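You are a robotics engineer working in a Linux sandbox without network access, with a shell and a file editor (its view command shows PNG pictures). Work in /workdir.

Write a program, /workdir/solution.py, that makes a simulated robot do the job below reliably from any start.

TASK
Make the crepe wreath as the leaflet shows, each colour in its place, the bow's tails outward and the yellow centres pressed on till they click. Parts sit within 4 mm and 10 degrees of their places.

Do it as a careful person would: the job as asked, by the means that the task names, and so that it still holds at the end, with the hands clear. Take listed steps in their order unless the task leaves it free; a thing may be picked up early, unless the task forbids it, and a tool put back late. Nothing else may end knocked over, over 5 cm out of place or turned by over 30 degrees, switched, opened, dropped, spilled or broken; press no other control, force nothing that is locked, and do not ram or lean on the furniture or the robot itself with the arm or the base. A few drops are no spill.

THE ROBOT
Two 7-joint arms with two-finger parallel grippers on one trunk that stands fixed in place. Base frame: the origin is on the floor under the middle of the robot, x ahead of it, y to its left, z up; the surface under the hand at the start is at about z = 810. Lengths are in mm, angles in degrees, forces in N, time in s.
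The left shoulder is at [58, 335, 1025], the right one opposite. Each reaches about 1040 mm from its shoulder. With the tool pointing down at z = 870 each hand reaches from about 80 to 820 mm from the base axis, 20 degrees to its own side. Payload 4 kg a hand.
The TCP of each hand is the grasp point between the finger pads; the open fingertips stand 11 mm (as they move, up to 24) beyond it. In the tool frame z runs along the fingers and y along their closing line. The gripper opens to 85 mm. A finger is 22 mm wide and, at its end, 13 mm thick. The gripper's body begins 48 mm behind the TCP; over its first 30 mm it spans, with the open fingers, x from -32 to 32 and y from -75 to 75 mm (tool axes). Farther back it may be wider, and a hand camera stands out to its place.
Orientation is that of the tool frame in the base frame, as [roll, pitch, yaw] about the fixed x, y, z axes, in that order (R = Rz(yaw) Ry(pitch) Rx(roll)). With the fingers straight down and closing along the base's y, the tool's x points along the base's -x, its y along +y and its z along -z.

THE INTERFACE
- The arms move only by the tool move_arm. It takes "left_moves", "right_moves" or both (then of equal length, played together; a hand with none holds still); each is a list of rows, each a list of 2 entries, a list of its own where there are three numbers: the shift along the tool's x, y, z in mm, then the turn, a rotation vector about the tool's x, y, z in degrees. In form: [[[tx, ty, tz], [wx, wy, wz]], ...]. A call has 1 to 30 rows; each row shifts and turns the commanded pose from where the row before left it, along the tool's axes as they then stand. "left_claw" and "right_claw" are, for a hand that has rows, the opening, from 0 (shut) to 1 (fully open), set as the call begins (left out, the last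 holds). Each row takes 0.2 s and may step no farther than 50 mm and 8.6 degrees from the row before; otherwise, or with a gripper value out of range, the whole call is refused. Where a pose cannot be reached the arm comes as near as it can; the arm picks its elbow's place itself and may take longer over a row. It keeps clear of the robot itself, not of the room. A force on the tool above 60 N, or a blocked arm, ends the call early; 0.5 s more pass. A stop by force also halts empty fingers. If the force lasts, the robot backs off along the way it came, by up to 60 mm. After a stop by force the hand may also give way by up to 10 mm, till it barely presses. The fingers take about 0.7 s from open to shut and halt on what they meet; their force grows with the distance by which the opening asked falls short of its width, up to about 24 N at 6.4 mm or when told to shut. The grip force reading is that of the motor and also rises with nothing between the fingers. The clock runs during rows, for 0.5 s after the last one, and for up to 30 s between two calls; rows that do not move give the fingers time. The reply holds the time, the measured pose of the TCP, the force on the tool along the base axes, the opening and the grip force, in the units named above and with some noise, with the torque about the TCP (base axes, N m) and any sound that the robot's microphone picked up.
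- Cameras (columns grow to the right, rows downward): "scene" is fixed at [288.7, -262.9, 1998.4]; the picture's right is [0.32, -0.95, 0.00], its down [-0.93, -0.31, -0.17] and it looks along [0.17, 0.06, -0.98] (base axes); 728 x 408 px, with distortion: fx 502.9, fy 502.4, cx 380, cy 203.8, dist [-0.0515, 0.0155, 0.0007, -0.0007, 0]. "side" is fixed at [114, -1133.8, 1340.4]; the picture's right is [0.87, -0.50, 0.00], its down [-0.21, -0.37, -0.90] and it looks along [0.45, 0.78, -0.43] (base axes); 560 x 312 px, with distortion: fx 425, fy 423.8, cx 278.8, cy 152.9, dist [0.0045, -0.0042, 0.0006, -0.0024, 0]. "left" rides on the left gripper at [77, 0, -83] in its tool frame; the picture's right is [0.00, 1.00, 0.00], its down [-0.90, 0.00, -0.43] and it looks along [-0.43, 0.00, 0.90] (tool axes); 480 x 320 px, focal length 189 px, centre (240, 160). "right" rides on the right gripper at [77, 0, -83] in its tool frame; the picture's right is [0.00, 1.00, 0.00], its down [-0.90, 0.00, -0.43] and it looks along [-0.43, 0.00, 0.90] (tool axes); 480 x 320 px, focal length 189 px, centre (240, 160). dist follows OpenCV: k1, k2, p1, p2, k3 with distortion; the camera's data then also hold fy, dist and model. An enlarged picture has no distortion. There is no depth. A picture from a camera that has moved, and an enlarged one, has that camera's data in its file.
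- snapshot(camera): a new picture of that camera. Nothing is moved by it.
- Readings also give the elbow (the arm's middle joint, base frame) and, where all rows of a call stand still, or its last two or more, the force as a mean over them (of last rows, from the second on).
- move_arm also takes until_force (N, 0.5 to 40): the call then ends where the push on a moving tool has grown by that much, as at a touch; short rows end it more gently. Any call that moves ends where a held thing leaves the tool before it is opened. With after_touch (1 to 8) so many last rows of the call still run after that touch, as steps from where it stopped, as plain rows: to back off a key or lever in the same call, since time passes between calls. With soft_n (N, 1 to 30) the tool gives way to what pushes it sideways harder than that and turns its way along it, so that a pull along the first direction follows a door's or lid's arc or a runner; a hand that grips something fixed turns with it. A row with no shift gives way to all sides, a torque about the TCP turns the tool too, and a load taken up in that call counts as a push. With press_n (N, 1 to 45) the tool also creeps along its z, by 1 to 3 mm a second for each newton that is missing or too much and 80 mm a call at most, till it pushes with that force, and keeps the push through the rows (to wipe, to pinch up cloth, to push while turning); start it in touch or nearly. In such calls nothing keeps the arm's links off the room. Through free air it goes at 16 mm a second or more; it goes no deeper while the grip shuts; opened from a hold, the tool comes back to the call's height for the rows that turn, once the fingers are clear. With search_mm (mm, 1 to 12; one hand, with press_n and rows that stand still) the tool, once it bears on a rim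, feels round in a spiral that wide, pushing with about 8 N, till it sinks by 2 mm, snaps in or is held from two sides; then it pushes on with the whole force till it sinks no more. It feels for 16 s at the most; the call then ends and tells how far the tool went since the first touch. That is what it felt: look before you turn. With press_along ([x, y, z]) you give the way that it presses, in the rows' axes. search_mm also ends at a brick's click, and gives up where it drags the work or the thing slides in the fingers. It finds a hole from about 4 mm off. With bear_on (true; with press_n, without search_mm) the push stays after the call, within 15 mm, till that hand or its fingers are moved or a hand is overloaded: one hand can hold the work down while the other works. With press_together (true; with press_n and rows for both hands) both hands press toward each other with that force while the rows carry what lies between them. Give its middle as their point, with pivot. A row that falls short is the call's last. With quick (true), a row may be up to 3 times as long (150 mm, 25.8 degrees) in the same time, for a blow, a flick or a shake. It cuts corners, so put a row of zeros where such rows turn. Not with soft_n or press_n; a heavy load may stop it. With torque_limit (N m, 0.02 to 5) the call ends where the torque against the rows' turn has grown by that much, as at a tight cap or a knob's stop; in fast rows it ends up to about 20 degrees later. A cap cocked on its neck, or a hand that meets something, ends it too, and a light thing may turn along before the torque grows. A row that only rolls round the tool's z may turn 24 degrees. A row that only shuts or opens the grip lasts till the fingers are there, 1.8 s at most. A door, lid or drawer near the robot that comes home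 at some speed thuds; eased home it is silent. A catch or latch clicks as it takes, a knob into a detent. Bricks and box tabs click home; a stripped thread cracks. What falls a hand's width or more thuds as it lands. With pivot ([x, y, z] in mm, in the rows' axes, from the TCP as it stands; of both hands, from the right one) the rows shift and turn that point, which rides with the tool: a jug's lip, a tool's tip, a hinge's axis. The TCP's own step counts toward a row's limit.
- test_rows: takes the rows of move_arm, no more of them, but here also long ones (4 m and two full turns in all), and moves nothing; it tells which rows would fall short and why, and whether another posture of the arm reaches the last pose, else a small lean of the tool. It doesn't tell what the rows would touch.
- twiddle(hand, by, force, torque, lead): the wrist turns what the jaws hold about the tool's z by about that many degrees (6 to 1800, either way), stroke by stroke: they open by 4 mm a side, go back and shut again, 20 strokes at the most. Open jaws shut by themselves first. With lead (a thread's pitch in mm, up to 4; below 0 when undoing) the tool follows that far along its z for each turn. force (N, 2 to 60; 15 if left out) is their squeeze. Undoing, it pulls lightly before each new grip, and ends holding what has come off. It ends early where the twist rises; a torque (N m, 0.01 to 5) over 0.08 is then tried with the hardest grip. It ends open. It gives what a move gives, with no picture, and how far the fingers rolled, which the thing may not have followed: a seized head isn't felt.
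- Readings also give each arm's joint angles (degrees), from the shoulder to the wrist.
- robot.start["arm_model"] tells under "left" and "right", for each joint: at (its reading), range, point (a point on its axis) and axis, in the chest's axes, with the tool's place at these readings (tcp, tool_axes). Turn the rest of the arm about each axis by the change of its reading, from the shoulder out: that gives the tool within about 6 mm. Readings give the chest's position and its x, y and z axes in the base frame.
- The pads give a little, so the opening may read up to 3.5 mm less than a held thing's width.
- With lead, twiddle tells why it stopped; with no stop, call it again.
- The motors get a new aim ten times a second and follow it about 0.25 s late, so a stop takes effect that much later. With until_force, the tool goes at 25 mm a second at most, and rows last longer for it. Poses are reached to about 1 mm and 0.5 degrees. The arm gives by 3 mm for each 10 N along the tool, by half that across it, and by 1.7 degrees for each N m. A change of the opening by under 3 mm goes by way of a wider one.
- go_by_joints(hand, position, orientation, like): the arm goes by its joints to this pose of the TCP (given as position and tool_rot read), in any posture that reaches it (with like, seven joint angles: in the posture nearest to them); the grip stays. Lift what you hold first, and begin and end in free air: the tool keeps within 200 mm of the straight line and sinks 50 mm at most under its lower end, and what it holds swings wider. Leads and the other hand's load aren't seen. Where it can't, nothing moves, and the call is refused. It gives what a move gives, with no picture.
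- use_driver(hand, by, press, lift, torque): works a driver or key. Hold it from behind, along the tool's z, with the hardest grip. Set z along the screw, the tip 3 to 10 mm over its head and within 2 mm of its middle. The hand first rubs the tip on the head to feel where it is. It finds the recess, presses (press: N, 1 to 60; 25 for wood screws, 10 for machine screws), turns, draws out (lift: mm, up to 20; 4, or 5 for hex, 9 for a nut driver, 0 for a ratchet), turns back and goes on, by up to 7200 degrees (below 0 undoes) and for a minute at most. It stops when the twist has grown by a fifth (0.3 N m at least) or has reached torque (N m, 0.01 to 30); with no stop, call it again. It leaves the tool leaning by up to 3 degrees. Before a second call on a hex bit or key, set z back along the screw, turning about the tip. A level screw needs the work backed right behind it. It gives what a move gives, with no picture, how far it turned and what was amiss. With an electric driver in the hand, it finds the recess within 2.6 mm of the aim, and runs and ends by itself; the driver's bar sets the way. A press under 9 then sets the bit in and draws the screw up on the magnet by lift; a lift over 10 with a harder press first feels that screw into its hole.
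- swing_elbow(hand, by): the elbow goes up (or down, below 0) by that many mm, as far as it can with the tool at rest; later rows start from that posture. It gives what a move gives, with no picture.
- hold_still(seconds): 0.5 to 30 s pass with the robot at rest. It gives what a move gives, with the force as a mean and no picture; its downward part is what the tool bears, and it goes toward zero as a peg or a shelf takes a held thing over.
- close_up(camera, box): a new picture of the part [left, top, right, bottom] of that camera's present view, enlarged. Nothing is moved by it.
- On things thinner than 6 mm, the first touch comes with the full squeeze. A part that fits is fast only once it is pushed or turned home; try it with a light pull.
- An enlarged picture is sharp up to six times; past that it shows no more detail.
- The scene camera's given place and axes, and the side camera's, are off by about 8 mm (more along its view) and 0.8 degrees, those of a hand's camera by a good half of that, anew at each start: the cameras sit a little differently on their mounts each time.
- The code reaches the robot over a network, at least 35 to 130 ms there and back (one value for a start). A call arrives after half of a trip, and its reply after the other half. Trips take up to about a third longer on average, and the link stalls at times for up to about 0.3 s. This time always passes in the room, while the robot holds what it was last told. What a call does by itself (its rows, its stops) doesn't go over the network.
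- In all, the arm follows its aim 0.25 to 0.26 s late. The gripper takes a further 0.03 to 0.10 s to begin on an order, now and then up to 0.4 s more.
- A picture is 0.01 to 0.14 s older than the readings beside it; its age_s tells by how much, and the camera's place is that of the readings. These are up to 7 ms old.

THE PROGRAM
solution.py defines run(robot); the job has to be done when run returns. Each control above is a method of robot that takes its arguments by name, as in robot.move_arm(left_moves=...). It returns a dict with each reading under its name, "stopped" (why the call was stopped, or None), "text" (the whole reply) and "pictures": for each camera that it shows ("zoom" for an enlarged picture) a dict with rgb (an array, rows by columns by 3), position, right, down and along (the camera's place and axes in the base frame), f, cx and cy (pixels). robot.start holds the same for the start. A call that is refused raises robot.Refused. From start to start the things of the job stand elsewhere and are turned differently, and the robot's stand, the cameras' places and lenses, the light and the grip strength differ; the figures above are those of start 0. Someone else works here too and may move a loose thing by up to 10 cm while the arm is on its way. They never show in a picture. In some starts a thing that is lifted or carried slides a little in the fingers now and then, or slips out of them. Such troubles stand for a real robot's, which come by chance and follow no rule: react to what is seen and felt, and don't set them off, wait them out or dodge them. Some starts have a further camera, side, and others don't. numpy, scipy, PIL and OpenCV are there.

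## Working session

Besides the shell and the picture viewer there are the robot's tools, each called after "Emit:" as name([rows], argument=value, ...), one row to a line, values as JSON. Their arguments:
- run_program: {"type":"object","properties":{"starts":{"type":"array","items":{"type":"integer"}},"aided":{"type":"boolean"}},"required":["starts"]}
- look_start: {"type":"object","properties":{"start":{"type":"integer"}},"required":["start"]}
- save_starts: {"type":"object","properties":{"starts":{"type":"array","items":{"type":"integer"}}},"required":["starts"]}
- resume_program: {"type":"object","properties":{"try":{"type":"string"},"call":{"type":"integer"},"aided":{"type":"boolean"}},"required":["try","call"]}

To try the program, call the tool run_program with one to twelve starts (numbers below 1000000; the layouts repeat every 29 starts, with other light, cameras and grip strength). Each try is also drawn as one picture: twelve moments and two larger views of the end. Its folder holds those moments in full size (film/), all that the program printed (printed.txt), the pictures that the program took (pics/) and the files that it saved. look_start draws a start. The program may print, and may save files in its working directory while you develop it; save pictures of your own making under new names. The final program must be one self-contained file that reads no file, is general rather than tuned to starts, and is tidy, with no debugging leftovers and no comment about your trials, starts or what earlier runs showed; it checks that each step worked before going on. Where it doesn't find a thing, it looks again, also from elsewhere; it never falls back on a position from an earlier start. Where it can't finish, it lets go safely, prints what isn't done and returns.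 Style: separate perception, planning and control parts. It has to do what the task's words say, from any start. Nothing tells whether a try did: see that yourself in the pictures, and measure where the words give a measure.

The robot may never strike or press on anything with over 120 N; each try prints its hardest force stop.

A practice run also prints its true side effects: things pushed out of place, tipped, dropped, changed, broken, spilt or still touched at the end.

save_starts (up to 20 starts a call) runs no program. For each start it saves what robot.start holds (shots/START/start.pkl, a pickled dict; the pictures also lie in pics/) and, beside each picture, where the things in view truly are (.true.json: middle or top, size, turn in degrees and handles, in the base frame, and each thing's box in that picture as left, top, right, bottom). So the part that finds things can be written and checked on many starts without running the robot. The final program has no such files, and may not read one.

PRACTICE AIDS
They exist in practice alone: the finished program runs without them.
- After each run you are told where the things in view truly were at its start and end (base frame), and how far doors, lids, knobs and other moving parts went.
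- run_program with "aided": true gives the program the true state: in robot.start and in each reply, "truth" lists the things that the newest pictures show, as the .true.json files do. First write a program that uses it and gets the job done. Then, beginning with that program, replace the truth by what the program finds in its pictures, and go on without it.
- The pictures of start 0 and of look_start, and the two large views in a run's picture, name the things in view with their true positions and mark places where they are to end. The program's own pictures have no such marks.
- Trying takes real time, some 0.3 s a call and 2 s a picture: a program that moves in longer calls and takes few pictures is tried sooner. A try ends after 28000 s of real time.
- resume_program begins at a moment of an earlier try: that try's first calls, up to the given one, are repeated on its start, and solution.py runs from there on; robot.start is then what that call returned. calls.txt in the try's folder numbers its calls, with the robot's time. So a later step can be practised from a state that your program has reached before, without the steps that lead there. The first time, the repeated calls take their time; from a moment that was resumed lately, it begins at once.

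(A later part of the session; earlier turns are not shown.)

```bash
cd /workdir; for s in 0 22 23 18 13; do echo "== $s"; grep -E 'fit_fallen|rescue|drag \(|FORCED|SETBACK' runs/018_start$s/log.txt | awk '$1>700' | sed 's/\[ */[/g; s/  */ /g; s/ right lean \([0-9]*\) .*/ lean \1/; s/the yellow centre //; s/yel\[[^ ]* [^ ]* //' | cut -c1-110 | head -44 | awk '/fit_fallen/{printf "\n"} {printf "%s | ", $0}' | cut -c1-330; echo; done
```

```text
== 0
872 FORCED DROP aimed [586.6 -166.9 810. ] | 875 SETBACK advance slipped | 
902 v186 fit_fallen ([576.2 -167.7 819.6] r[-44.3 -73.5 32.7] 0.92) | 902 rescue c531.2 left g90 [554.5 -162.3 841.3 164.6 -56. ] left lean 84 [576.2 -167.7 819.6] r[-44.3 -73.5 32 | 902 drag (1.33 right [574.1 -170. 854.5 315. 0. ]) [-6.2 -23.2 0. ] | 935 SETBACK take_fallen left no room for the fingers | 
964 v190 fit_fallen ([573.8 -174.9 820.7] r[-11.6 -86. -6.6] 0.91) | 964 rescue c11.8 left gNone [569. -165.1 845.3 258.2 40. ] left lean 87 [573.8 -174.9 820.7] r[-11.6 -86. -6.6 | 
1046 v194 fit_fallen ([547.2 7.1 819.4] r[90.3 -11.8 -35.3] 0.84) | 1046 rescue c2.9 left g285 [542.5 -1. 838.5 240.1 -24. ] left lean 89 [547.2 7.1 819.4] r[90.3 -11.8 -35.3] | 1173 FORCED DROP aimed [600.5 -207.7 810. ] | 1176 SETBACK advance slipped | 
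1207 v211 fit_fallen ([606. -212.1 810.2] r[-0.4 -2.7 14.2] 0.71) | 1207 rescue c1615.0 left g0 [620.5 -208.4 838.4 14.3 -56. ] left lean 0 [606. -212.1 810. ] y14.3 | 1207 drag (2.92 right [600.7 -211.8 848.1 105. 8. ]) [-23.2 6.2 0. ] | 1247 SETBACK take_fallen left no room for the fingers | 
1275 v215 fit_fallen ([598.2 -210.3 810.3] r[0.1 -1.2 18.3] 0.85) | 1275 rescue c4.9 right g75 [598. -207.2 838.2 93.3 8. ] lean 0 | 1313 SETBACK take_fallen could not be gripped as it lies | 
1338 v219 fit_fallen ([598.1 -210.8 809.5] r[-0.4 -1.5 -48.5] 0.88) | 1338 rescue c4.6 right g315 [598.3 -208. 837.4 266.5 8. ] lean 0 | 1377 SETBACK take_fallen could not be gripped as it lies | 
1405 v223 fit_fallen ([601.1 -209. 814.4] r[51.7 -35.4 -56.7] 0.58) | 
1430 v225 fit_fallen ([598.1 -210.2 810.4] r[2.5 -0.6 -17.7] 0.81) | 1430 rescue c6.3 right g105 [598.3 -207.4 837.4 87.3 -8. ] lean 0 | 1467 SETBACK take_fallen could not be gripped as it lies | 
1494 v229 fit_fallen ([597.9 -210.4 810.5] r[0.3 -1.3 -3.9] 0.74) | 1494 rescue c5.5 right g270 [598.1 -207.6 840.2 266.1 -8. ] lean 0 | 1534 SETBACK take_fallen could not be gripped as it lies | 
1562 v233 fit_fallen ([598.1 -210. 810.1] r[2. -0.9 19.3] 0.81) | 1562 rescue c5.1 right g60 [599.1 -204.3 837. 79.3 -8. ] lean 0 | 1590 SETBACK take_fallen could not be gripped as it lies | 
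1615 v237 fit_fallen ([597.9 -210. 810.1] r[1.1 -0.4 -9.7] 0.82) | 1615 rescue c5.6 right g285 [598. -210.4 840.4 -84.7 -16. ] lean 0 | 1650 SETBACK take_fallen could not be gripped as it lies | 
1677 v241 fit_fallen ([598. -210. 810.1] r[3.4 0.5 -39.4] 0.83) | 1677 rescue c5.6 right g135 [597.9 -209.8 837.8 95.6 8. ] lean 0 | 1713 SETBACK take_fallen could not be gripped as it lies | 
1741 v245 fit_fallen ([597.6 -209.9 810.5] r[5.5 2.1 -5.3] 0.72) | 1741 rescue c4.3 right g270 [597.9 -207.1 837.4 264.8 8. ] lean 0 | 1774 SETBACK take_fallen could not be gripped as it lies | 

== 22
741 FORCED DROP aimed [497.1 -222.2 810. ] | 744 SETBACK advance slipped | 
770 v158 fit_fallen ([497.9 -222.4 809.4] r[0.9 -0.8 -15.4] 0.82) | 770 rescue c3.3 left g300 [499.4 -228.3 838.7 -75.4 8. ] left lean 0 [497.9 -222.4 810. ] y-15.4 | 880 FORCED DROP aimed [490.1 -215.7 810. ] | 883 SETBACK advance slipped | 
910 v175 fit_fallen ([494.6 -224.3 808.6] r[-2.5 -0.5 32.6] 0.85) | 910 rescue c2.8 right g270 [499.5 -231.9 835.6 -57.4 0. ] lean 0 | 1017 FORCED DROP aimed [545.2 -313.3 810. ] | 1020 SETBACK advance slipped | 
1045 v192 fit_fallen ([535.1 -304.2 822.8] r[-178.7 -21.3 2. ] 1.09) | 1045 rescue c604.3 left g0 [520.4 -307.7 836.2 193.6 -56. ] left lean 179 [535.1 -304.2 822.8] r[-178.7 -21.3  | 1045 drag (3.70 right [537.4 -295.5 846.9 75. 0. ]) [6.2 23.2 0. ] | 1086 SETBACK take_fallen left no room for the fingers | 
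1112 v196 fit_fallen ([534.8 -305.2 823. ] r[-61. -169.2 1.8] 1.20) | 1112 rescue c2465.3 left g0 [546.3 -314.8 836.4 -39.6 -56. ] left lean 179 [534.8 -305.2 823. ] r[-61. -169.2  | 1112 drag (4.36 right [537.7 -300.8 847.5 345. 8. ]) [6.2 23.2 0. ] | 1150 SETBACK take_fallen left no room for the fingers | 
1192 v200 fit_fallen ([535.6 -305.1 823.1] r[179.1 1.5 -0.1] 1.19) | 1192 rescue c637.6 left g0 [520.7 -305.5 836.5 181. -56. ] left lean 179 [535.6 -305.1 823.1] r[179.1 1.5 -0.1 | 1192 drag (3.46 right [533.8 -300.2 847.6 0. 16. ]) [6.2 23.2 0. ] | 1230 SETBACK take_fallen left no room for the fingers | 
1258 v204 fit_fallen ([537. -303.7 823.2] r[-121. -133.2 1. ] 1.10) | 1258 rescue c2276.8 left g0 [538.3 -318.7 836.6 -84.5 -56. ] left lean 179 [537. -303.7 823.2] r[-121. -133.2  | 1258 drag (3.12 right [539.3 -295. 847.3 75. 0. ]) [6.2 23.2 0. ] | 1296 SETBACK take_fallen left no room for the fingers | 
1324 v208 fit_fallen ([536.7 -304.1 822.8] r[171.1 50.5 0.1] 1.16) | 1324 rescue c963.5 left g0 [524.2 -312.5 836.3 212.9 -56. ] left lean 178 [536.7 -304.1 822.8] r[171.1 50.5 0. | 1324 drag (2.90 right [539. -295.5 846.9 75. 0. ]) [6.2 23.2 0. ] | 1363 SETBACK take_fallen left no room for the fingers | 
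1404 v212 fit_fallen ([536.7 -303.9 823.1] r[93.2 -153.8 1.1] 1.10) | 1404 rescue c565.5 left g0 [543.7 -290.7 836.5 62.4 -56. ] left lean 179 [536.7 -303.9 823.1] r[93.2 -153.8 1. | 1404 drag (3.86 right [539. -295.2 847.2 75. 0. ]) [6.2 23.2 0. ] | 1443 SETBACK take_fallen left no room for the fingers | 
1470 v216 fit_fallen ([536.3 -302.7 822.4] r[-178.9 4.9 -0.2] 1.14) | 1470 rescue c659.5 left g0 [521.4 -301.8 835.9 176.9 -56. ] left lean 179 [536.3 -302.7 822.4] r[-178.9 4.9 -0 | 1470 drag (3.00 right [538.6 -294. 846.5 75. 0. ]) [6.2 23.2 0. ] | 1511 SETBACK take_fallen left no room for the fingers | 
1535 v220 fit_fallen ([536.4 -302.6 813.8] r[0.3 -1. -8.8] 0.87) | 1535 rescue c1981.7 left g0 [551.1 -305. 842.3 -8.8 -56. ] left lean 1 [536.4 -302.6 813.8] r[0.3 -1. -8.8] | 1535 drag (2.55 right [537.7 -297.3 852.4 75. 8. ]) [6.2 23.2 0. ] | 1574 SETBACK take_fallen left no room for the fingers | 
1614 v224 fit_fallen ([536.1 -302. 822.2] r[46.6 -173.5 2.8] 1.13) | 1614 rescue c1182.4 left g0 [549.1 -294.7 835.6 30.1 -56. ] left lean 178 [536.1 -302. 822.2] r[46.6 -173.5 2. | 

== 23
764 FORCED DROP aimed [564.8 -162.4 810. ] | 767 SETBACK advance slipped | 
792 v159 fit_fallen ([544.4 -208.1 820.3] r[-88.6 2.8 -41.6] 0.87) | 792 rescue c3.1 right gNone [553.2 -205.2 839.9 152.2 -8. ] lean 86 | 
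864 v163 fit_fallen ([416.9 -119.4 819.9] r[63.1 61.1 -23.1] 0.86) | 864 rescue c3.0 right g330 [422.9 -129.8 838.8 -60.3 -32. ] lean 87 | 982 FORCED DROP aimed [657.9 -237.8 810. ] | 986 SETBACK advance slipped | 
1010 v180 fit_fallen ([627.9 -235.9 823.8] r[-65.7 167.4 -2.5] 1.08) | 1010 rescue c5.1 right g135 [627.7 -242.7 838.2 267.9 -32. ] lean 178 | 
1088 v184 fit_fallen ([679.3 -387.2 824.2] r[164.1 -73.5 1.3] 1.18) | 1088 rescue c5.7 right g225 [679. -393.3 837.9 266.8 -40. ] lean 179 | 
1158 v188 fit_fallen ([678.4 -384.7 823.7] r[-179.3 13.4 -1.8] 1.20) | 1158 rescue c6.3 right g255 [679.3 -390.7 837.4 -83.5 -40. ] lean 179 | 
1227 v192 fit_fallen ([676.5 -385. 823.9] r[86.4 156.5 -0.3] 1.20) | 1227 rescue c5.7 right g30 [676.8 -391.2 837.6 -87.8 -40. ] lean 179 | 
1293 v196 fit_fallen ([679. -387.2 823.9] r[-151.2 96.5 0.4] 1.16) | 1293 rescue c6.3 right g240 [675.6 -392. 837.6 234.9 -40. ] lean 179 | 
1364 v200 fit_fallen ([680.2 -385.4 824.3] r[179. 3.4 0.6] 1.17) | 1364 rescue c5.5 right g285 [678.9 -391.4 837.9 257.2 -40. ] lean 179 | 
1427 v204 fit_fallen ([681.2 -386.1 824. ] r[-102. 146.9 -0.2] 1.18) | 1427 rescue c5.9 right g195 [677.9 -390.9 837.7 234.5 -40. ] lean 179 | 
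1496 v208 fit_fallen ([676.8 -384.5 823.9] r[-176.4 35.6 -0.4] 1.18) | 1496 rescue c5.6 right g240 [677.6 -390.5 837.6 -82.8 -40. ] lean 180 | 
1566 v212 fit_fallen ([686.2 -386.9 823.4] r[-75.4 163.4 -2.5] 1.15) | 1566 rescue c5.9 right g150 [684.9 -394.3 838.6 259.6 -40. ] lean 178 | 
1633 v216 fit_fallen ([677.6 -384.9 823.8] r[-9.5 178.6 0.4] 1.14) | 1633 rescue c5.8 right g105 [676.8 -390.8 837.5 261.1 -40. ] lean 179 | 
1698 v220 fit_fallen ([682.2 -388. 824.2] r[-156. 88.7 -0.5] 1.12) | 1698 rescue c5.6 right g240 [679.3 -393.2 837.8 240.7 -40. ] lean 179 | 
1761 v224 fit_fallen ([682.3 -386.4 824.2] r[62.5 167.8 0.6] 1.15) | 1761 rescue c5.6 right g75 [679.8 -391.9 837.9 244.2 -40. ] lean 179 | 1799 SETBACK set_down slipped | 
1827 v228 fit_fallen ([563.1 -559.7 810.5] r[2.1 -2.6 32.1] 0.87) | 1896 FORCED DROP aimed [495.9 -259.6 810. ] | 1899 SETBACK advance slipped | 
1925 v244 fit_fallen ([495.4 -260.2 810.2] r[1.5 -2.2 26.1] 0.81) | 1925 rescue c1.7 right g0 [490.2 -262.7 837. 26.1 8. ] lean 0 | 2028 FORCED DROP aimed [564.1 -319.1 810. ] | 2031 SETBACK advance slipped | 
2061 v261 fit_fallen ([568.7 -319.1 810.7] y-25.8 0.77) | 2061 rescue c2.4 right g300 [569.4 -328.1 835.6 -85.8 0. ] lean 0 | 2180 FORCED DROP aimed [479.3 -166.1 810. ] | 2183 SETBACK advance slipped | 

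== 18
835 FORCED DROP aimed [500. -55.1 810. ] | 839 SETBACK advance slipped | 
869 v172 fit_fallen ([499.4 -62.3 808.7] r[0.7 -1.2 15.1] 0.76) | 869 rescue c1.2 left g270 [497.9 -56.5 835.6 -74.9 0. ] left lean 0 [499.4 -62.3 810. ] y15.1 | 907 SETBACK take_fallen could not be gripped as it lies | 
941 v176 fit_fallen ([498.7 -62.1 810.5] r[4.1 1.4 13.7] 0.75) | 941 rescue c1.3 left g285 [497.2 -59.5 835.6 -61.2 0. ] left lean 0 [498.7 -62.1 810. ] y13.8 | 1067 FORCED DROP aimed [616.2 -161.5 810. ] | 1070 SETBACK advance slipped | 
1096 v193 fit_fallen ([615.6 -160.3 809.3] r[4.8 4.8 -93.5] 0.69) | 1096 rescue c5.7 right g45 [615.8 -160.6 841.8 -48.6 -8. ] lean 0 | 1136 SETBACK take_fallen could not be gripped as it lies | 
1164 v197 fit_fallen ([616.1 -159.5 809.4] r[4.1 1.3 -108.6] 0.73) | 1164 rescue c6.4 right g240 [613.9 -157. 841.4 131.4 -8. ] lean 0 | 1208 SETBACK take_fallen could not be gripped as it lies | 
1239 v201 fit_fallen ([616.8 -159.6 809.5] r[4.4 8.7 -91.4] 0.71) | 1239 rescue c1626.6 left g0 [616.3 -174.5 838.4 268.2 -56. ] left lean 0 [616.8 -159.6 810. ] y-91.8 | 1239 drag (2.95 right [609.9 -157.8 847.6 120. 0. ]) [-24. 0. 0.] | 1274 SETBACK take_fallen left no room for the fingers | 
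1302 v205 fit_fallen ([609.8 -158.4 810. ] r[2.4 -1.8 22.5] 0.72) | 1302 rescue c3.6 right g270 [609.7 -158.2 837.8 -67.6 -8. ] lean 0 | 1507 FORCED DROP aimed [593.1 -129.1 810. ] | 1510 SETBACK advance slipped | 
1534 v227 fit_fallen ([588.9 -134. 809.5] r[2. 1.2 21. ] 0.74) | 1534 rescue c2.0 right g345 [579.9 -134.9 835.6 6. 0. ] lean 0 | 1644 FORCED DROP aimed [615.8 -46.3 810. ] | 1648 SETBACK advance slipped | 
1673 v244 fit_fallen ([615.2 -47.4 809.9] r[-3. 2. 9.5] 0.79) | 1673 rescue c1.3 right g60 [616.1 -44.8 837.4 69.4 -8. ] lean 0 | 1777 FORCED DROP aimed [621.7 -153.8 810. ] | 1781 SETBACK advance slipped | 
1802 v261 fit_fallen ([622.2 -152.4 809.8] r[0.8 -3.5 -39.6] 0.83) | 1802 rescue c2174.4 left g0 [633.7 -161.9 838.4 -39.6 -56. ] left lean 0 [622.2 -152.4 810. ] y-39.6 | 1802 drag (4.65 left [617.2 -150.6 848. 270. 16. ]) [-20.8 -12. 0. ] | 1847 SETBACK take_fallen left no room for the fingers | 
1880 v265 fit_fallen ([608.8 -162.2 810.4] r[0.5 22.6 170.9] 0.62) | 
1914 v267 fit_fallen ([609.5 -161. 808.8] r[-0.1 -2.6 31.1] 0.81) | 1914 rescue c3.5 right g270 [609.4 -160.8 837.8 -58.8 -8. ] lean 0 | 2026 FORCED DROP aimed [577. -306.1 810. ] | 2030 SETBACK advance slipped | 
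2054 v284 fit_fallen ([586.9 -322.3 809.4] r[1. -1.7 -25.6] 0.93) | 2182 SETBACK confirm the orange bloom does not sit right | 
2223 v323 fit_fallen ([632.7 -104. 832.8] y61.5 0.96) | 2223 rescue c2.3 right ora[632 -103]:1.10 g345 [632.7 -104. 866.4 46.5 0. ] lean 0 | 

== 13
866 FORCED DROP aimed [556. -214.5 810. ] | 869 SETBACK advance slipped | 
897 v185 fit_fallen ([562.3 -225.5 810.4] r[0.3 -2.2 -22.8] 0.90) | 897 rescue c1.5 right g300 [562.3 -225.5 835.6 -82.8 0. ] lean 0 | 1005 FORCED DROP aimed [484.8 -323.1 810. ] | 1008 SETBACK advance slipped | 
1040 v202 fit_fallen ([485. -314.7 810.1] r[0.5 -2.1 32.2] 0.88) | 1040 rescue c2.3 right g345 [476.4 -317.3 835.6 17.3 0. ] lean 0 | 1164 FORCED DROP aimed [535.8 -269.2 810. ] | 1167 SETBACK advance slipped | 
1193 v219 fit_fallen ([535.5 -270.8 809.1] r[2. -0.2 6.7] 0.86) | 1193 rescue c1589.9 left g0 [550.4 -269.1 838.4 6.7 -56. ] left lean 0 [535.5 -270.8 810. ] y6.7 | 1193 drag (1.91 right [541.9 -264.5 847.6 45. 0. ]) [17. 17. 0.] | 1229 SETBACK take_fallen left no room for the fingers | 
1259 v223 fit_fallen ([534.8 -272.1 810.5] r[-7.8 3.5 -4.7] 0.74) | 1259 rescue c1832.9 left g0 [549.7 -273.3 838.4 -4.9 -56. ] left lean 0 [534.8 -272.1 810. ] y-4.9 | 1259 drag (2.01 right [540. -273.2 848.1 60. 8. ]) [17. 17. 0.] | 1298 SETBACK take_fallen left no room for the fingers | 
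1325 v227 fit_fallen ([548.6 -259.7 809.9] y14.9 0.91) | 1500 FORCED DROP aimed [568.1 -371. 810. ] | 1503 SETBACK advance slipped | 
1529 v249 fit_fallen ([562.5 -408.8 823.3] r[-178.7 -8.1 -0.1] 1.18) | 1529 rescue c6.1 right g105 [563.8 -401.4 838.5 80.2 -40. ] lean 179 | 
1591 v253 fit_fallen ([681.6 -437.1 823.3] r[-178.8 13.9 -0.6] 1.23) | 1591 rescue c6.2 right g270 [680.6 -444.2 838.5 261.1 -40. ] lean 179 | 
1660 v257 fit_fallen ([655. -436.1 823.8] r[-127.1 127.2 -1.2] 1.22) | 1660 rescue c5.7 right g210 [652. -441.4 837.5 240. -40. ] lean 179 | 
1730 v261 fit_fallen ([654.6 -433.3 824.1] r[-15.5 -179.2 0.7] 1.18) | 1730 rescue c5.5 right g90 [653.5 -439.3 837.8 260.1 -40. ] lean 180 | 
1792 v265 fit_fallen ([639.8 -452.2 820.2] r[-2.8 101.7 86.7] 0.83) | 1792 rescue c3.8 right g300 [646.1 -442. 838.9 58.1 -32. ] lean 89 | 1894 FORCED DROP aimed [658.7 -253.4 810. ] | 1897 SETBACK advance slipped | 
1922 v282 fit_fallen ([644.4 -237.7 824. ] r[-109.2 88.9 37.4] 1.05) | 1922 rescue c4.8 right g30 [643.5 -235.9 838.5 77. -16. ] lean 135 | 
1999 v286 fit_fallen ([603.2 -41.8 823.7] r[-178.6 -14.9 -1.1] 1.21) | 1999 rescue c5.9 left g120 [605.4 -36.1 837.4 69.5 -40. ] left lean 179 [603.2 -41.8 823.7] r[-178.6 -14.9 -1. | 
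2087 v290 fit_fallen ([569.4 -16.6 823.3] r[-156.3 89. -0.8] 1.21) | 2087 rescue c6.1 left g75 [574.5 -11.4 838.5 45.7 -40. ] left lean 179 [569.4 -16.6 823.3] r[-156.3 89. -0.8] | 
2180 v294 fit_fallen ([565.2 -16.5 823.5] r[-159.2 83.5 -0.3] 1.20) | 2180 rescue c6.1 left g75 [570. -10.9 838.7 49.7 -40. ] left lean 180 [565.2 -16.5 823.5] r[-159.2 83.5 -0.3] | 
2272 v298 fit_fallen ([564.5 -14.9 823. ] r[-179.5 8.3 -0.3] 1.20) | 2272 rescue c6.1 left g120 [568.8 -8.9 838.2 54.7 -40. ] left lean 180 [564.5 -14.9 823. ] r[-179.5 8.3 -0.3] | 
2367 v302 fit_fallen ([563.2 -14.4 823.3] r[179.5 9.8 0.4] 1.19) | 
```

```bash
cd /workdir; ls; wc -l src/*; cat build.sh; cp -r src src_v3
```

```text
_all.py
a.txt
b.txt
ba.pkl
ba.py
ba2.pkl
ba2.py
base.py
base2.py
build.sh
col.py
dev.py
devtail.py
droptail.py
dry.py
e1.py
e2.py
e3.py
ed.py
fall_l.pkl
fall_lbwop.pkl
fall_y.pkl
fallen.py
fing.pkl
fing.py
fv.py
geo.py
holetail.py
lay.py
m.png
m2.png
meas.py
mont.py
mounts.pkl
mounts.py
pics
rough.pkl
runs
scene0.pkl
scene14.pkl
scene15.pkl
scene17.pkl
scene21.pkl
scene24.pkl
scene26.pkl
scene3.pkl
scene8.pkl
scene9.pkl
shots
solution.py
src
src_v1
src_v2
start0
stats.py
t1.py
t10.py
t11.py
t12.py
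t13.py
t14.py
t15.py
t16.py
t2.py
t3.py
t4.py
t5.py
t6.py
t7.py
t8.py
t9.py
tr.py
tri.py
tune.py
tune2.py
vis.py
wind.py
  128 src/a_common.py
  260 src/b_shapes.py
  176 src/c_view.py
  106 src/d_spot.py
  117 src/d_tumble.py
  192 src/e_scene.py
  385 src/f_plan.py
  232 src/g_hand.py
  475 src/h_job.py
 2071 total
#!/bin/bash
# build.sh final | build.sh dev ['{"y":0.2}' most seed]
cd /workdir; cat src/[a-y]_*.py > solution.py
if [ "$1" != final ]; then echo >> solution.py; echo '_TRACED="advance confirm survey find_wreath find_key hunt locate pick examine take take_fallen drag_out set_down sight_peg sight_load insert press_home mount inspect recover withdraw check_wreath"' >> solution.py
echo "_FORCE, _MOST, _SEED, _PRESET = ${2:-None}, ${3:-6}, ${4:-0}, ${5:-0}" >> solution.py; cat devtail.py >> solution.py; fi
python -c "import solution" && wc -l solution.py
```

```bash
cd /workdir; cat src/a_common.py src/b_shapes.py src/c_view.py
```

```text
"""Makes the crepe wreath: bow, leaves, blooms and centres, in the leaflet's order.

The file has five parts: geometry, shapes, perception, planning and control; the job at its
end joins them. Lengths are in mm, angles in degrees, forces in N.
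"""
from collections import Counter, deque
from contextlib import suppress
from dataclasses import dataclass, field, replace

import cv2
import numpy as np
from scipy.optimize import least_squares
from scipy.spatial import ConvexHull, cKDTree
from scipy.spatial.transform import Rotation


# ======================================================================================
# Geometry
# ======================================================================================

UP = np.array([0.0, 0.0, 1.0])
TABLE_Z = 810.0


def wrap(angle, period=360.0):
    return (angle + period / 2) % period - period / 2


def bearing(vector):
    return np.degrees(np.arctan2(vector[..., 1], vector[..., 0]))


def toward(angle):
    angle = np.radians(angle)
    return np.stack([np.cos(angle), np.sin(angle), np.zeros_like(angle)], -1)


def unit(vectors):
    return vectors / (np.linalg.norm(vectors, axis=-1, keepdims=True) + 1e-12)


def angle_between(a, b):
    return np.degrees(np.arccos(np.clip((unit(a) * unit(b)).sum(-1), -1, 1)))


def apart(a, b):
    """Distance between points, seen from above."""
    return np.linalg.norm(np.asarray(a)[..., :2] - np.asarray(b)[..., :2], axis=-1)


def turn(vector):
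    return Rotation.from_rotvec(vector, degrees=True).as_matrix()


def turn_vector(matrix):
    return Rotation.from_matrix(matrix).as_rotvec(degrees=True)


def grid(*axes):
    return np.stack(np.meshgrid(*axes, indexing="ij"), -1).reshape(-1, len(axes)).astype(float)


def span(reach, step):
    return np.arange(-round(reach / step), round(reach / step) + 1) * step


class Pose:
    """A rigid frame; `@` chains it with another frame or maps points out of it."""

    def __init__(self, p=(0, 0, 0), R=np.eye(3)):
        self.p, self.R = np.array(p, float), np.array(R, float)

    @staticmethod
    def level(p, yaw):
        return Pose(p, turn(yaw * UP))

    def __matmul__(self, other):
        if isinstance(other, Pose):
            return Pose(self @ other.p, self.R @ other.R)
        return np.asarray(other, float) @ self.R.T + self.p

    def inverse(self):
        return Pose(-self.p @ self.R, self.R.T)

    def shifted(self, by):
        return Pose(self.p + by, self.R)

    def nudged(self, by):
        """Shifted by by[:3] and turned in place by by[3:], both along the outer axes."""
        return Pose(self.p + by[:3], turn(by[3:]) @ self.R)

    @property
    def yaw(self):
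        return bearing(self.R[:, 0])

    @property
    def lean(self):
        return angle_between(self.R[:, 2], UP)


# A stance is a tool pose with a level closing line, as (x, y, z, heading, tilt): the camera's
# side faces the heading, and the fingers swing that way from straight down by the tilt.

def tool_axes(stances):
    ahead, tilt = toward(stances[..., 3]), np.radians(stances[..., 4:])
    x, z = ahead * np.cos(tilt) + UP * np.sin(tilt), ahead * np.sin(tilt) - UP * np.cos(tilt)
    return np.stack([x, np.cross(z, x), z], -1)


def pose_of(stance):
    return Pose(stance[:3], tool_axes(stance))


def stance_of(pose):
    heading, fingers = bearing(pose.R[:, 1]) + 90, pose.R[:, 2]
    return np.r_[pose.p, heading, np.degrees(np.arctan2(fingers @ toward(heading), -fingers[2]))]


def moved(stances, by):
    return np.concatenate([stances[..., :3] + by, stances[..., 3:]], -1)


def on_frames(frames, stances):
    """Stances given in a level frame, placed on each of the frames."""
    return np.array([np.c_[frame @ stances[:, :3], stances[:, 3] + frame.yaw, stances[:, 4]]
                     for frame in frames])


# ======================================================================================
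# Shapes
# ======================================================================================

# Colours, as the logarithms of red, green and blue over those of the table top.
WOOD = (0.0, 0.0, 0.0)
RING_GREEN, LEAF_GREEN, HUB_GREEN = (-0.58, -0.08, -0.38), (-0.5, 0.08, -0.36), (-0.7, -0.25, -0.3)
RED, YELLOW = (0.12, -0.9, -0.32), (0.24, 0.25, -0.42)


@dataclass
class Piece:
    """A polygon, or the corners of a convex solid. A shape lists its pieces bottom to top."""
    points: np.ndarray
    colour: tuple = None
    solid: bool = False
    sharp: bool = True
    facing: int = 0     # 1 if it shows only from above, -1 only from below


def placed(shape, pose):
    return [replace(piece, points=pose @ piece.points) for piece in shape]


def circle(radius, z, corners=32):
    return np.array([radius * toward(a) + z * UP for a in np.arange(corners) * 360 / corners])


def oblong(x, y, z):
    return np.array([[x, y, z], [-x, y, z], [-x, -y, z], [x, -y, z]], float)


def lathe(profile, colour, corners=32):
    return Piece(np.vstack([circle(radius, z, corners) for radius, z in profile]), colour, True)


def block(layers, colour):
    return Piece(np.vstack([oblong(*layer) for layer in layers]), colour, True)


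def mirrored(points):
    return np.array(points, float) * [1, -1, 1]


def bow_shape():
    """The knot stands on the origin and the tails point along x."""
    tail = np.array([(11, 2.4, 1), (56.3, 15.3, 1), (46.6, 21, 0.8), (49.6, 31.9, 1), (8.9, 10.1, 1)])
    rim = np.array([(4.9, 9.1, 6.9), (5.7, 11, 8.3), (14.4, 34.5, 15), (16.8, 41.3, 11),
                    (17, 41.9, 6.5), (15.2, 37.4, 0)])
    loop = np.vstack([rim, rim * [-1, 1, 1]])
    return [Piece(tail, RED), Piece(mirrored(tail), RED),
            Piece(loop, RED, True), Piece(mirrored(loop), RED, True),
            block([(11, 8.9, 0), (10.7, 8.9, 18.8), (8.4, 8.6, 19.3)], RED)]


def leaf_shape():
    side = [(10, 5.8, 0.2), (15, 10.5, 1.1), (20, 13.5, 1.8), (25, 15.2, 2.3), (30, 15.6, 2.8),
            (36, 14.5, 3.1), (43, 11.2, 3.2), (50, 6.2, 2.6), (56.5, 0, 2.2)]
    blade = np.vstack([side, mirrored(side)[-2::-1]])
    return [Piece(oblong(6, 4, 0), facing=-1), Piece(circle(10.05, 0), facing=-1),
            Piece(blade, LEAF_GREEN), Piece(blade * [-1, 1, 1], LEAF_GREEN),
            lathe([(10.05, 0), (10.05, 8.8)], HUB_GREEN),
            Piece(circle(10.05, 8.8), facing=1), Piece(oblong(6, 4, 8.8), facing=1)]


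def bloom_shape(petal_colour, core_colour):
    side = [(35.1, 0, 6.3), (33.5, 2.7, 5.9), (33.5, 5.6, 7.1), (30.1, 7.7, 7.1), (27.3, 9.9, 7.3),
            (25.5, 10.5, 7)]
    petal = np.vstack([mirrored(side)[-2:0:-1], side])
    return [Piece(circle(3.42, 0), facing=-1),
            Piece(np.vstack([petal @ turn(45 * k * UP).T for k in range(8)]), petal_colour),
            Piece(circle(14, 4), core_colour, sharp=False),
            Piece(circle(7.93, 12.5), facing=1), Piece(circle(3.42, 12.5), facing=1)]


def centre_shape():
    return [Piece(circle(3.3, 0), facing=-1), Piece(circle(10.42, 0), facing=-1),
            lathe([(10.42, 0), (10.55, 8.5), (10.4, 9.65), (7.2, 12.2), (4, 13.5)], YELLOW)]


def pin_shape(start):
    return [lathe([(3, start), (3, 27.8), (1.6, 30)], WOOD, 16)]


RING_TOP, RING_RADIUS, PEG_CIRCLE, PEGS = 14.0, 120.0, 100.0, 7
RING = [lathe([(RING_RADIUS, 0), (RING_RADIUS, 10.9), (117.1, 13.9)], RING_GREEN, 96),
        Piece(circle(80, 11), WOOD, sharp=False)]
RING_SEGMENTS = [np.array([radius * toward(start + angle) + z * UP for radius in (80, RING_RADIUS)
                           for angle in (0, 7.5, 15) for z in (0, RING_TOP)])
                 for start in range(0, 360, 15)]
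KEY = [block([(5.55, 3.55, 0), (5.55, 3.55, 10.2), (4.5, 2.5, 12.5)], WOOD),
       Piece(oblong(4.5, 2.5, 12.5))]
PIN = [block([(5.5, 3.5, 0), (5.5, 3.5, 6), (4.5, 2.6, 8.3)], WOOD)] + pin_shape(8.3)


@dataclass
class Grip:
    heading: float      # of the hand, in the part's frame; None to close on its base and top
    tip_height: float   # of the fingertips over the part's base
    width: float

    @property
    def line(self):
        """The fingers' closing line, in the part's frame."""
        return UP if self.heading is None else toward(self.heading - 90)

    @property
    def opening(self):
        return self.width + 11


@dataclass(eq=False)
class Kind:
    name: str
    shape: list
    grips: list
    radius: float       # of its whole outline
    height: float
    symmetry: int       # the turn after which it looks the same
    seat: float         # the height of its base over the ring's top, once it is on
    press: float = 8.0  # the force that brings it home
    tumbles: tuple = ()     # turns that leave it at rest on the table, other than upright

    @property
    def middle(self):
        return self.height / 2 * UP

    @property
    def turns(self):
        return np.arange(0, self.symmetry, 15) if self.symmetry > 45 else [0]


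def bloom(colour, petal_colour, core_colour):
    return Kind(f"{colour} bloom", bloom_shape(petal_colour, core_colour),
                [Grip(heading, 6.4, 15.6) for heading in HEADINGS], 35, 12.5, 45, 9)


HEADINGS = np.arange(0, 360, 15)
BOW = Kind("bow", bow_shape(), [Grip(90, 4, 22.2), Grip(270, 4, 22.2), Grip(0, 11.8, 17.8),
                                Grip(180, 11.8, 17.8)], 59, 19.3, 360, 0)
LEAF = Kind("leaf pair", leaf_shape(), [Grip(heading, 2.6 if heading % 180 else 1.2, 20.1)
                                        for heading in HEADINGS], 57, 8.8, 180, 0, tumbles=((180, 0, 0),))
WHITE = bloom("white", (0.37, 0.6, 0.92), (0.2, 0.42, 0.55))
PINK = bloom("pink", (0.36, 0.26, 0.68), (0.05, -0.42, 0.15))
ORANGE = bloom("orange", (0.37, 0.26, 0.15), (0.16, -0.24, -0.36))
CENTRE = Kind("yellow centre", centre_shape(), [Grip(heading, 1.5, 20.5) for heading in HEADINGS],
              10.5, 13.5, 15, 22.2, press=16,
              tumbles=((180, 0, 0), *90 * toward(HEADINGS[::3]), *145 * toward(HEADINGS[::4])))
ENDWISE = Grip(None, 0, CENTRE.height)      # for a centre that lies on its side
BLOOMS = (PINK, WHITE, ORANGE)
KINDS = (BOW, LEAF, *BLOOMS, CENTRE)

# The leaflet's steps, as (kind, peg). Peg 0 is the short key; the rest count anticlockwise.
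STEPS = ([(BOW, 0)] + [(LEAF, peg) for peg in range(1, PEGS)]
         + [(BLOOMS[(peg - 1) % 3], peg) for peg in range(1, PEGS)]
         + [(CENTRE, peg) for peg in range(1, PEGS)])


def peg_pose(peg):
    """The foot of a peg in the ring's frame, x pointing outward."""
    angle = peg * 360 / PEGS
    return Pose.level(PEG_CIRCLE * toward(angle) + RING_TOP * UP, angle)


def peg_height(peg):
    return 30.0 if peg else 12.5


def seat_pose(kind, peg):
    """Where a part belongs in the ring's frame. Petals line up with the bow, leaves with the peg."""
    foot = peg_pose(peg)
    return Pose.level(foot.p + kind.seat * UP, 0 if kind in BLOOMS else foot.yaw)


def stack_shape(mounted, peg):
    """A peg with the mounted parts that are on it, in the peg's frame."""
    kinds = [kind for kind, on in mounted if on == peg]
    if not kinds:
        return PIN if peg else KEY
    shape, top = [], kinds[-1].seat + kinds[-1].height
    for kind in kinds:
        spin = Pose.level((0, 0, 0), mounted[kind, peg])
        shape += placed(kind.shape, peg_pose(peg).inverse() @ seat_pose(kind, peg) @ spin)
    return shape + (pin_shape(top) if top < peg_height(peg) else [])


def wreath_shape(mounted):
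    """The ring with its pegs and the parts on it, given as {(kind, peg): turn against its seat}."""
    return RING + [piece for peg in range(PEGS)
                   for piece in placed(stack_shape(mounted, peg), peg_pose(peg))]


def filled(shape):
    """Points spread through a shape's pieces."""
    points = []
    for piece in shape:
        rim = np.vstack([piece.points, (piece.points + np.roll(piece.points, 1, 0)) / 2])
        points += [rim * share + rim.mean(0) * (1 - share) for share in (1, 0.75, 0.5, 0.25)]
    return np.vstack(points)


def skin(shape, count=600):
    """Points on a shape's coloured surface, with outward normals as long as the area each stands for."""
    triangles = []
    for piece in shape:
        points = piece.points
        if piece.colour and piece.solid:
            hull = ConvexHull(points)
            for corners, plane in zip(points[hull.simplices], hull.equations):
                outward = np.cross(corners[1] - corners[0], corners[2] - corners[0]) @ plane[:3] > 0
                triangles.append(corners if outward else corners[::-1])
        elif piece.colour and piece.sharp:
            fan = [(points.mean(0), a, b) for a, b in zip(points, np.roll(points, 1, 0))]
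            triangles += fan + [corners[::-1] for corners in fan]
    triangles = np.array(triangles)
    normals = np.cross(triangles[:, 1] - triangles[:, 0], triangles[:, 2] - triangles[:, 0]) / 2
    areas = np.cumsum(np.linalg.norm(normals, axis=1))
    chosen = np.searchsorted(areas, (np.arange(count) + 0.5) / count * areas[-1])
    weights = np.random.default_rng(0).dirichlet([1, 1, 1], count)
    return np.einsum("nk,nki->ni", weights, triangles[chosen]), unit(normals[chosen]) * areas[-1] / count


# The leaflet's card leans back from its lower edge, which lies along y through the origin.
CARD_WIDTH, CARD_BACK, CARD_TOP, WALL_BEHIND_CARD = 422.0, 153.0, 263.0, 223.0
CARD_STAND = grid([0, 1], [-CARD_WIDTH / 2, CARD_WIDTH / 2], [0, CARD_TOP])
CARD_STAND[:, 0] = np.where(CARD_STAND[:, 0] + CARD_STAND[:, 2] > 0, CARD_BACK, 0)

FINGER_WIDTH, FINGER_THICKNESS, FINGER_REACH, FULLY_OPEN = 22.0, 10.0, 24.1, 85.0
FINGERTIPS = grid([-FINGER_WIDTH / 2, FINGER_WIDTH / 2], [0], [FINGER_REACH])


def finger_reach(opening):
    """How far beyond the TCP the fingertips stand."""
    return np.interp(opening, [0, 21, 42, 65, 85], [23.9, FINGER_REACH, 22.4, 18, 11.5])


def gripper_solids(opening):
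    """What the hand's own camera sees of the gripper, in the tool's frame."""
    tip, inner = finger_reach(opening), opening / 2
    finger = grid([-11.5, 11.5], [inner, inner + 7.5], [tip, tip - 38])
    joint = grid([-14, 14], [inner + 6, inner + 20], [tip - 36])
    link = np.vstack([grid([-7, 7], [inner + 11], [tip - 10]), joint])
    knuckle = np.vstack([joint, grid([-14, 14], [inner / 4 + 50], [-52, -85])])
    strut = np.vstack([grid([-19, 19], [inner + 3, inner + 17], [tip - 42]),
                       grid([-19, 19], [8, 22], [-60])])
    side = [finger, link, knuckle, strut]
    return side + [mirrored(solid) for solid in side] + [grid([-20, 17], [-35, 35], [-48, -62])]


# Straight edges on one side of the fully open gripper, in the tool's frame, as their two ends.
GRIPPER_EDGES = np.array([
    [10.81, -49.51, -24.61, 10.83, -49.43, 5.09], [10.86, -44.34, -24.69, 10.93, -44.27, 4.87],
    [11.05, -48.30, -26.16, 11.14, -44.58, -26.21], [10.00, -49.42, 9.42, 9.59, -44.28, 9.87],
    [5.88, -42.88, 11.74, -4.54, -42.88, 11.73], [-11.47, -42.98, 6.16, -11.30, -42.89, -24.96],
    [-11.53, -45.73, -25.67, -11.89, -43.53, -25.39], [16.76, -30.27, -47.98, 16.97, -22.94, -56.55],
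    [10.14, -14.92, -48.16, 10.11, -8.36, -48.16], [10.13, -7.25, -48.34, 10.16, -1.89, -49.75],
    [9.66, -15.54, -49.35, 7.32, -16.13, -51.56], [7.01, -56.24, -21.39, 6.56, -56.55, -11.38],
]).reshape(-1, 2, 3)


# ======================================================================================
# Perception
# ======================================================================================

CAMERA = Pose([77, 0, -83], np.array([[0, -0.90246, -0.43077], [1, 0, 0], [0, -0.43077, 0.90246]]))
PICTURE_SIZE, FOCAL_LENGTH = np.array([480, 320]), 189.0


class View:
    """A picture, the pose of its camera, and the solids that block part of it."""

    def __init__(self, picture, camera, blockers=()):
        self.rgb = picture["rgb"].astype(np.float32)
        self.focal, self.middle = picture["f"], np.array([picture["cx"], picture["cy"]])
        self.camera = camera
        self.smooth = cv2.GaussianBlur(self.rgb, (0, 0), 0.7)
        self.open = np.zeros(self.rgb.shape[:2], np.uint8)
        self.open[3:-3, 3:-3] = 1
        for solid in blockers:
            self.hide(self.open, solid, 3)

    def project(self, points):
        q = (points - self.camera.p) @ self.camera.R
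        return np.clip(self.middle + self.focal * q[..., :2] / np.maximum(q[..., 2:], 1), -3e4, 3e4)

    def pixel_size(self, point):
        return np.linalg.norm(point - self.camera.p) / self.focal

    def outline(self, solid):
        return cv2.convexHull(self.project(solid).astype(np.float32), returnPoints=False).ravel()

    def cover(self, mask, polygon, rim):
        corners = [np.round(self.project(polygon) - 0.5).astype(np.int32)]
        cv2.fillPoly(mask, corners, 0)
        cv2.polylines(mask, corners, True, 0, rim)

    def hide(self, mask, solid, rim):
        """Blanks out a convex solid, cut off where it comes near the camera or passes behind it."""
        depth = (solid - self.camera.p) @ self.camera.R[:, 2] - 20
        before, behind = depth > 0, depth <= 0
        shares = depth[before, None] / (depth[before, None] - depth[behind])
        cuts = solid[before, None] + shares[..., None] * (solid[behind] - solid[before, None])
        solid = np.vstack([solid[before], cuts.reshape(-1, 3)])
        if len(solid):
            self.cover(mask, solid[self.outline(solid)], rim)

    def normals(self, points, tangents):
        pixels = self.project(points)
        along = unit(self.project(points + 0.1 * tangents) - pixels)
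        return pixels, along[:, ::-1] * [1, -1]


def sample(image, pixels):
    """The image's values at a two-dimensional array of pixel places; zero outside it."""
    places = (pixels - 0.5).astype(np.float32)
    return cv2.remap(image, places[..., 0], places[..., 1], cv2.INTER_LINEAR)


# ---- Edges ---------------------------------------------------------------------------

def visible_edges(view, shape, pose, spacing=5.0):
    """Points and tangents, in the shape's frame, along the edges that the view should show."""
    mask, points, tangents = view.open.copy(), [np.zeros((0, 3))], [np.zeros((0, 3))]
    side = 1 if (view.camera.p - pose.p) @ pose.R[:, 2] > 0 else -1
    for piece in [piece for piece in shape[::-side] if piece.facing != -side]:
        corners = piece.points
        if piece.solid:
            corners = corners[view.outline(pose @ corners)]
        if piece.sharp:
            loop = np.vstack([corners, corners[:1]]) if len(corners) > 2 else corners
            pixels = view.project(pose @ loop)
            run = np.r_[0, np.cumsum(np.linalg.norm(np.diff(pixels, axis=0), axis=1))]
            at = np.arange(spacing / 2, run[-1], spacing)
            spots = np.stack([np.interp(at, run, loop[:, i]) for i in range(3)], 1)
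            seen = sample(mask, view.project(pose @ spots)[None])[0] > 0 if len(at) else []
            points.append(spots[seen])
            tangents.append(unit(np.diff(loop, axis=0))[np.searchsorted(run, at) - 1][seen])
        if len(corners) > 2:
            view.cover(mask, pose @ corners, 3)
    return np.vstack(points), np.vstack(tangents)


def edge_field(view, blur):
    image = cv2.GaussianBlur(np.log(view.rgb + 25), (0, 0), blur)
    return [cv2.Sobel(image, -1, dx, 1 - dx) * blur / 8 for dx in (1, 0)]


def edge_scores(view, slopes, points, tangents, shifts):
    """For each shift, how well the picture's gradients run across the shifted edges."""
    normals = view.normals(points, tangents)[1].astype(np.float32)
    nx, ny = normals[:, :1], normals[:, 1:]
    scores = []
    for chunk in np.array_split(shifts, len(shifts) // 2000 + 1):
        pixels = view.project(points + chunk[:, None])
        gx, gy = sample(slopes[0], pixels), sample(slopes[1], pixels)
        across = np.linalg.norm(gx * nx + gy * ny, axis=2)
        along = np.linalg.norm(gx * ny - gy * nx, axis=2)
        scores.append(np.tanh((across - along) / 0.1).mean(1))
    return np.concatenate(scores)


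def edge_search(view, shape, pose, shifts, turns=((0, 0, 0),), blur=2.0):
    """The best of the poses that the given shifts and turns reach."""
    slopes, best = edge_field(view, blur), (-1.0, pose)
    for by in turns:
        turned = pose.nudged(np.r_[0, 0, 0, by])
        points, tangents = visible_edges(view, shape, turned, 8.0)
        if len(points) >= 8:
            scores = edge_scores(view, slopes, turned @ points, tangents @ turned.R.T, shifts)
            if scores.max() > best[0]:
                best = scores.max(), turned.shifted(shifts[scores.argmax()])
    return best[1]


def nearest_edges(view, pixels, normals, reach):
    """Where the colour steps across each normal, and a weight for how clear the step is."""
    steps = span(reach + 2, 0.5)
    colours = sample(view.smooth, pixels[:, None] + steps[:, None] * normals[:, None])
    colours = cv2.GaussianBlur(colours, (7, 1), 1.6, borderType=cv2.BORDER_REPLICATE)
    slope = np.linalg.norm(colours[:, 2:] - colours[:, :-2], axis=2)
    before, here, after = slope[:, :-2], slope[:, 1:-1], slope[:, 2:]
    steps = steps[2:-2]
    merit = np.sqrt(here) * np.exp(-(steps / reach) ** 2) * (here >= before) * (here > after)
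    best = np.arange(len(pixels)), merit.argmax(1)
    bend = np.minimum(before - 2 * here + after, -1e-6)[best]
    offset = steps[best[1]] + np.clip(0.25 * (before - after)[best] / bend, -0.5, 0.5)
    return pixels + offset[:, None] * normals, np.minimum(here[best] / 10, 1) * (merit[best] > 0)


ON_TABLE = np.array([20, 20, 1e-3, 1e-3, 1e-3, 20])


def edge_fit(views, shape, pose, slack=ON_TABLE):
    """Refines a pose on the pictures' edges; slack says how freely each of its six axes may move.

    Returns the pose and, for each view, the share of expected edges that were found there.
    """
    change = np.zeros(6)
    for reach in (5.0, 3.0, 2.0):
        now, found = pose.nudged(change * slack), []
        for view in views:
            points, tangents = visible_edges(view, shape, now)
            if len(points) < 8:
                return pose, [0.0] * len(views)
            pixels, normals = view.normals(now @ points, tangents @ now.R.T)
            found.append((view, points, normals, *nearest_edges(view, pixels, normals, reach)))

        def misses(change):
            now = pose.nudged(change * slack)
            return [((view.project(now @ points) - edges) * normals).sum(1)
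                    for view, points, normals, edges, _ in found]

        def residuals(change):
            miss = np.concatenate(misses(change)) / (reach / 4)
            weight = np.concatenate([item[-1] for item in found])
            return np.r_[weight * np.sign(miss) * np.sqrt(np.log1p(miss ** 2)), change]

        change = least_squares(residuals, change, method="lm", max_nfev=80).x
    shares = [np.mean((abs(miss) < 1.2) & (item[-1] > 0.5))
              for miss, item in zip(misses(change), found)]
    return pose.nudged(change * slack), shares


def camera_mount(picture):
    """The hand camera's true pose in the tool's frame, from a picture of the open gripper."""
    view = View(picture, CAMERA)
    shape = [Piece(ends) for ends in np.vstack([GRIPPER_EDGES, mirrored(GRIPPER_EDGES)])]
    fits = []
    for depth in span(14, 2):
        pose = edge_search(view, shape, Pose(), grid(span(14, 1), span(14, 1), [depth]), blur=3)
        pose = edge_search(view, shape, pose, grid(*[span(1.2, 0.3)] * 3), blur=1.5)
        fits.append(edge_fit([view], shape, pose, np.array([20, 20, 20, 1, 1, 1])))
    pose, (share,) = max(fits, key=lambda fit: fit[1])
    return pose.inverse() @ CAMERA, share
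```

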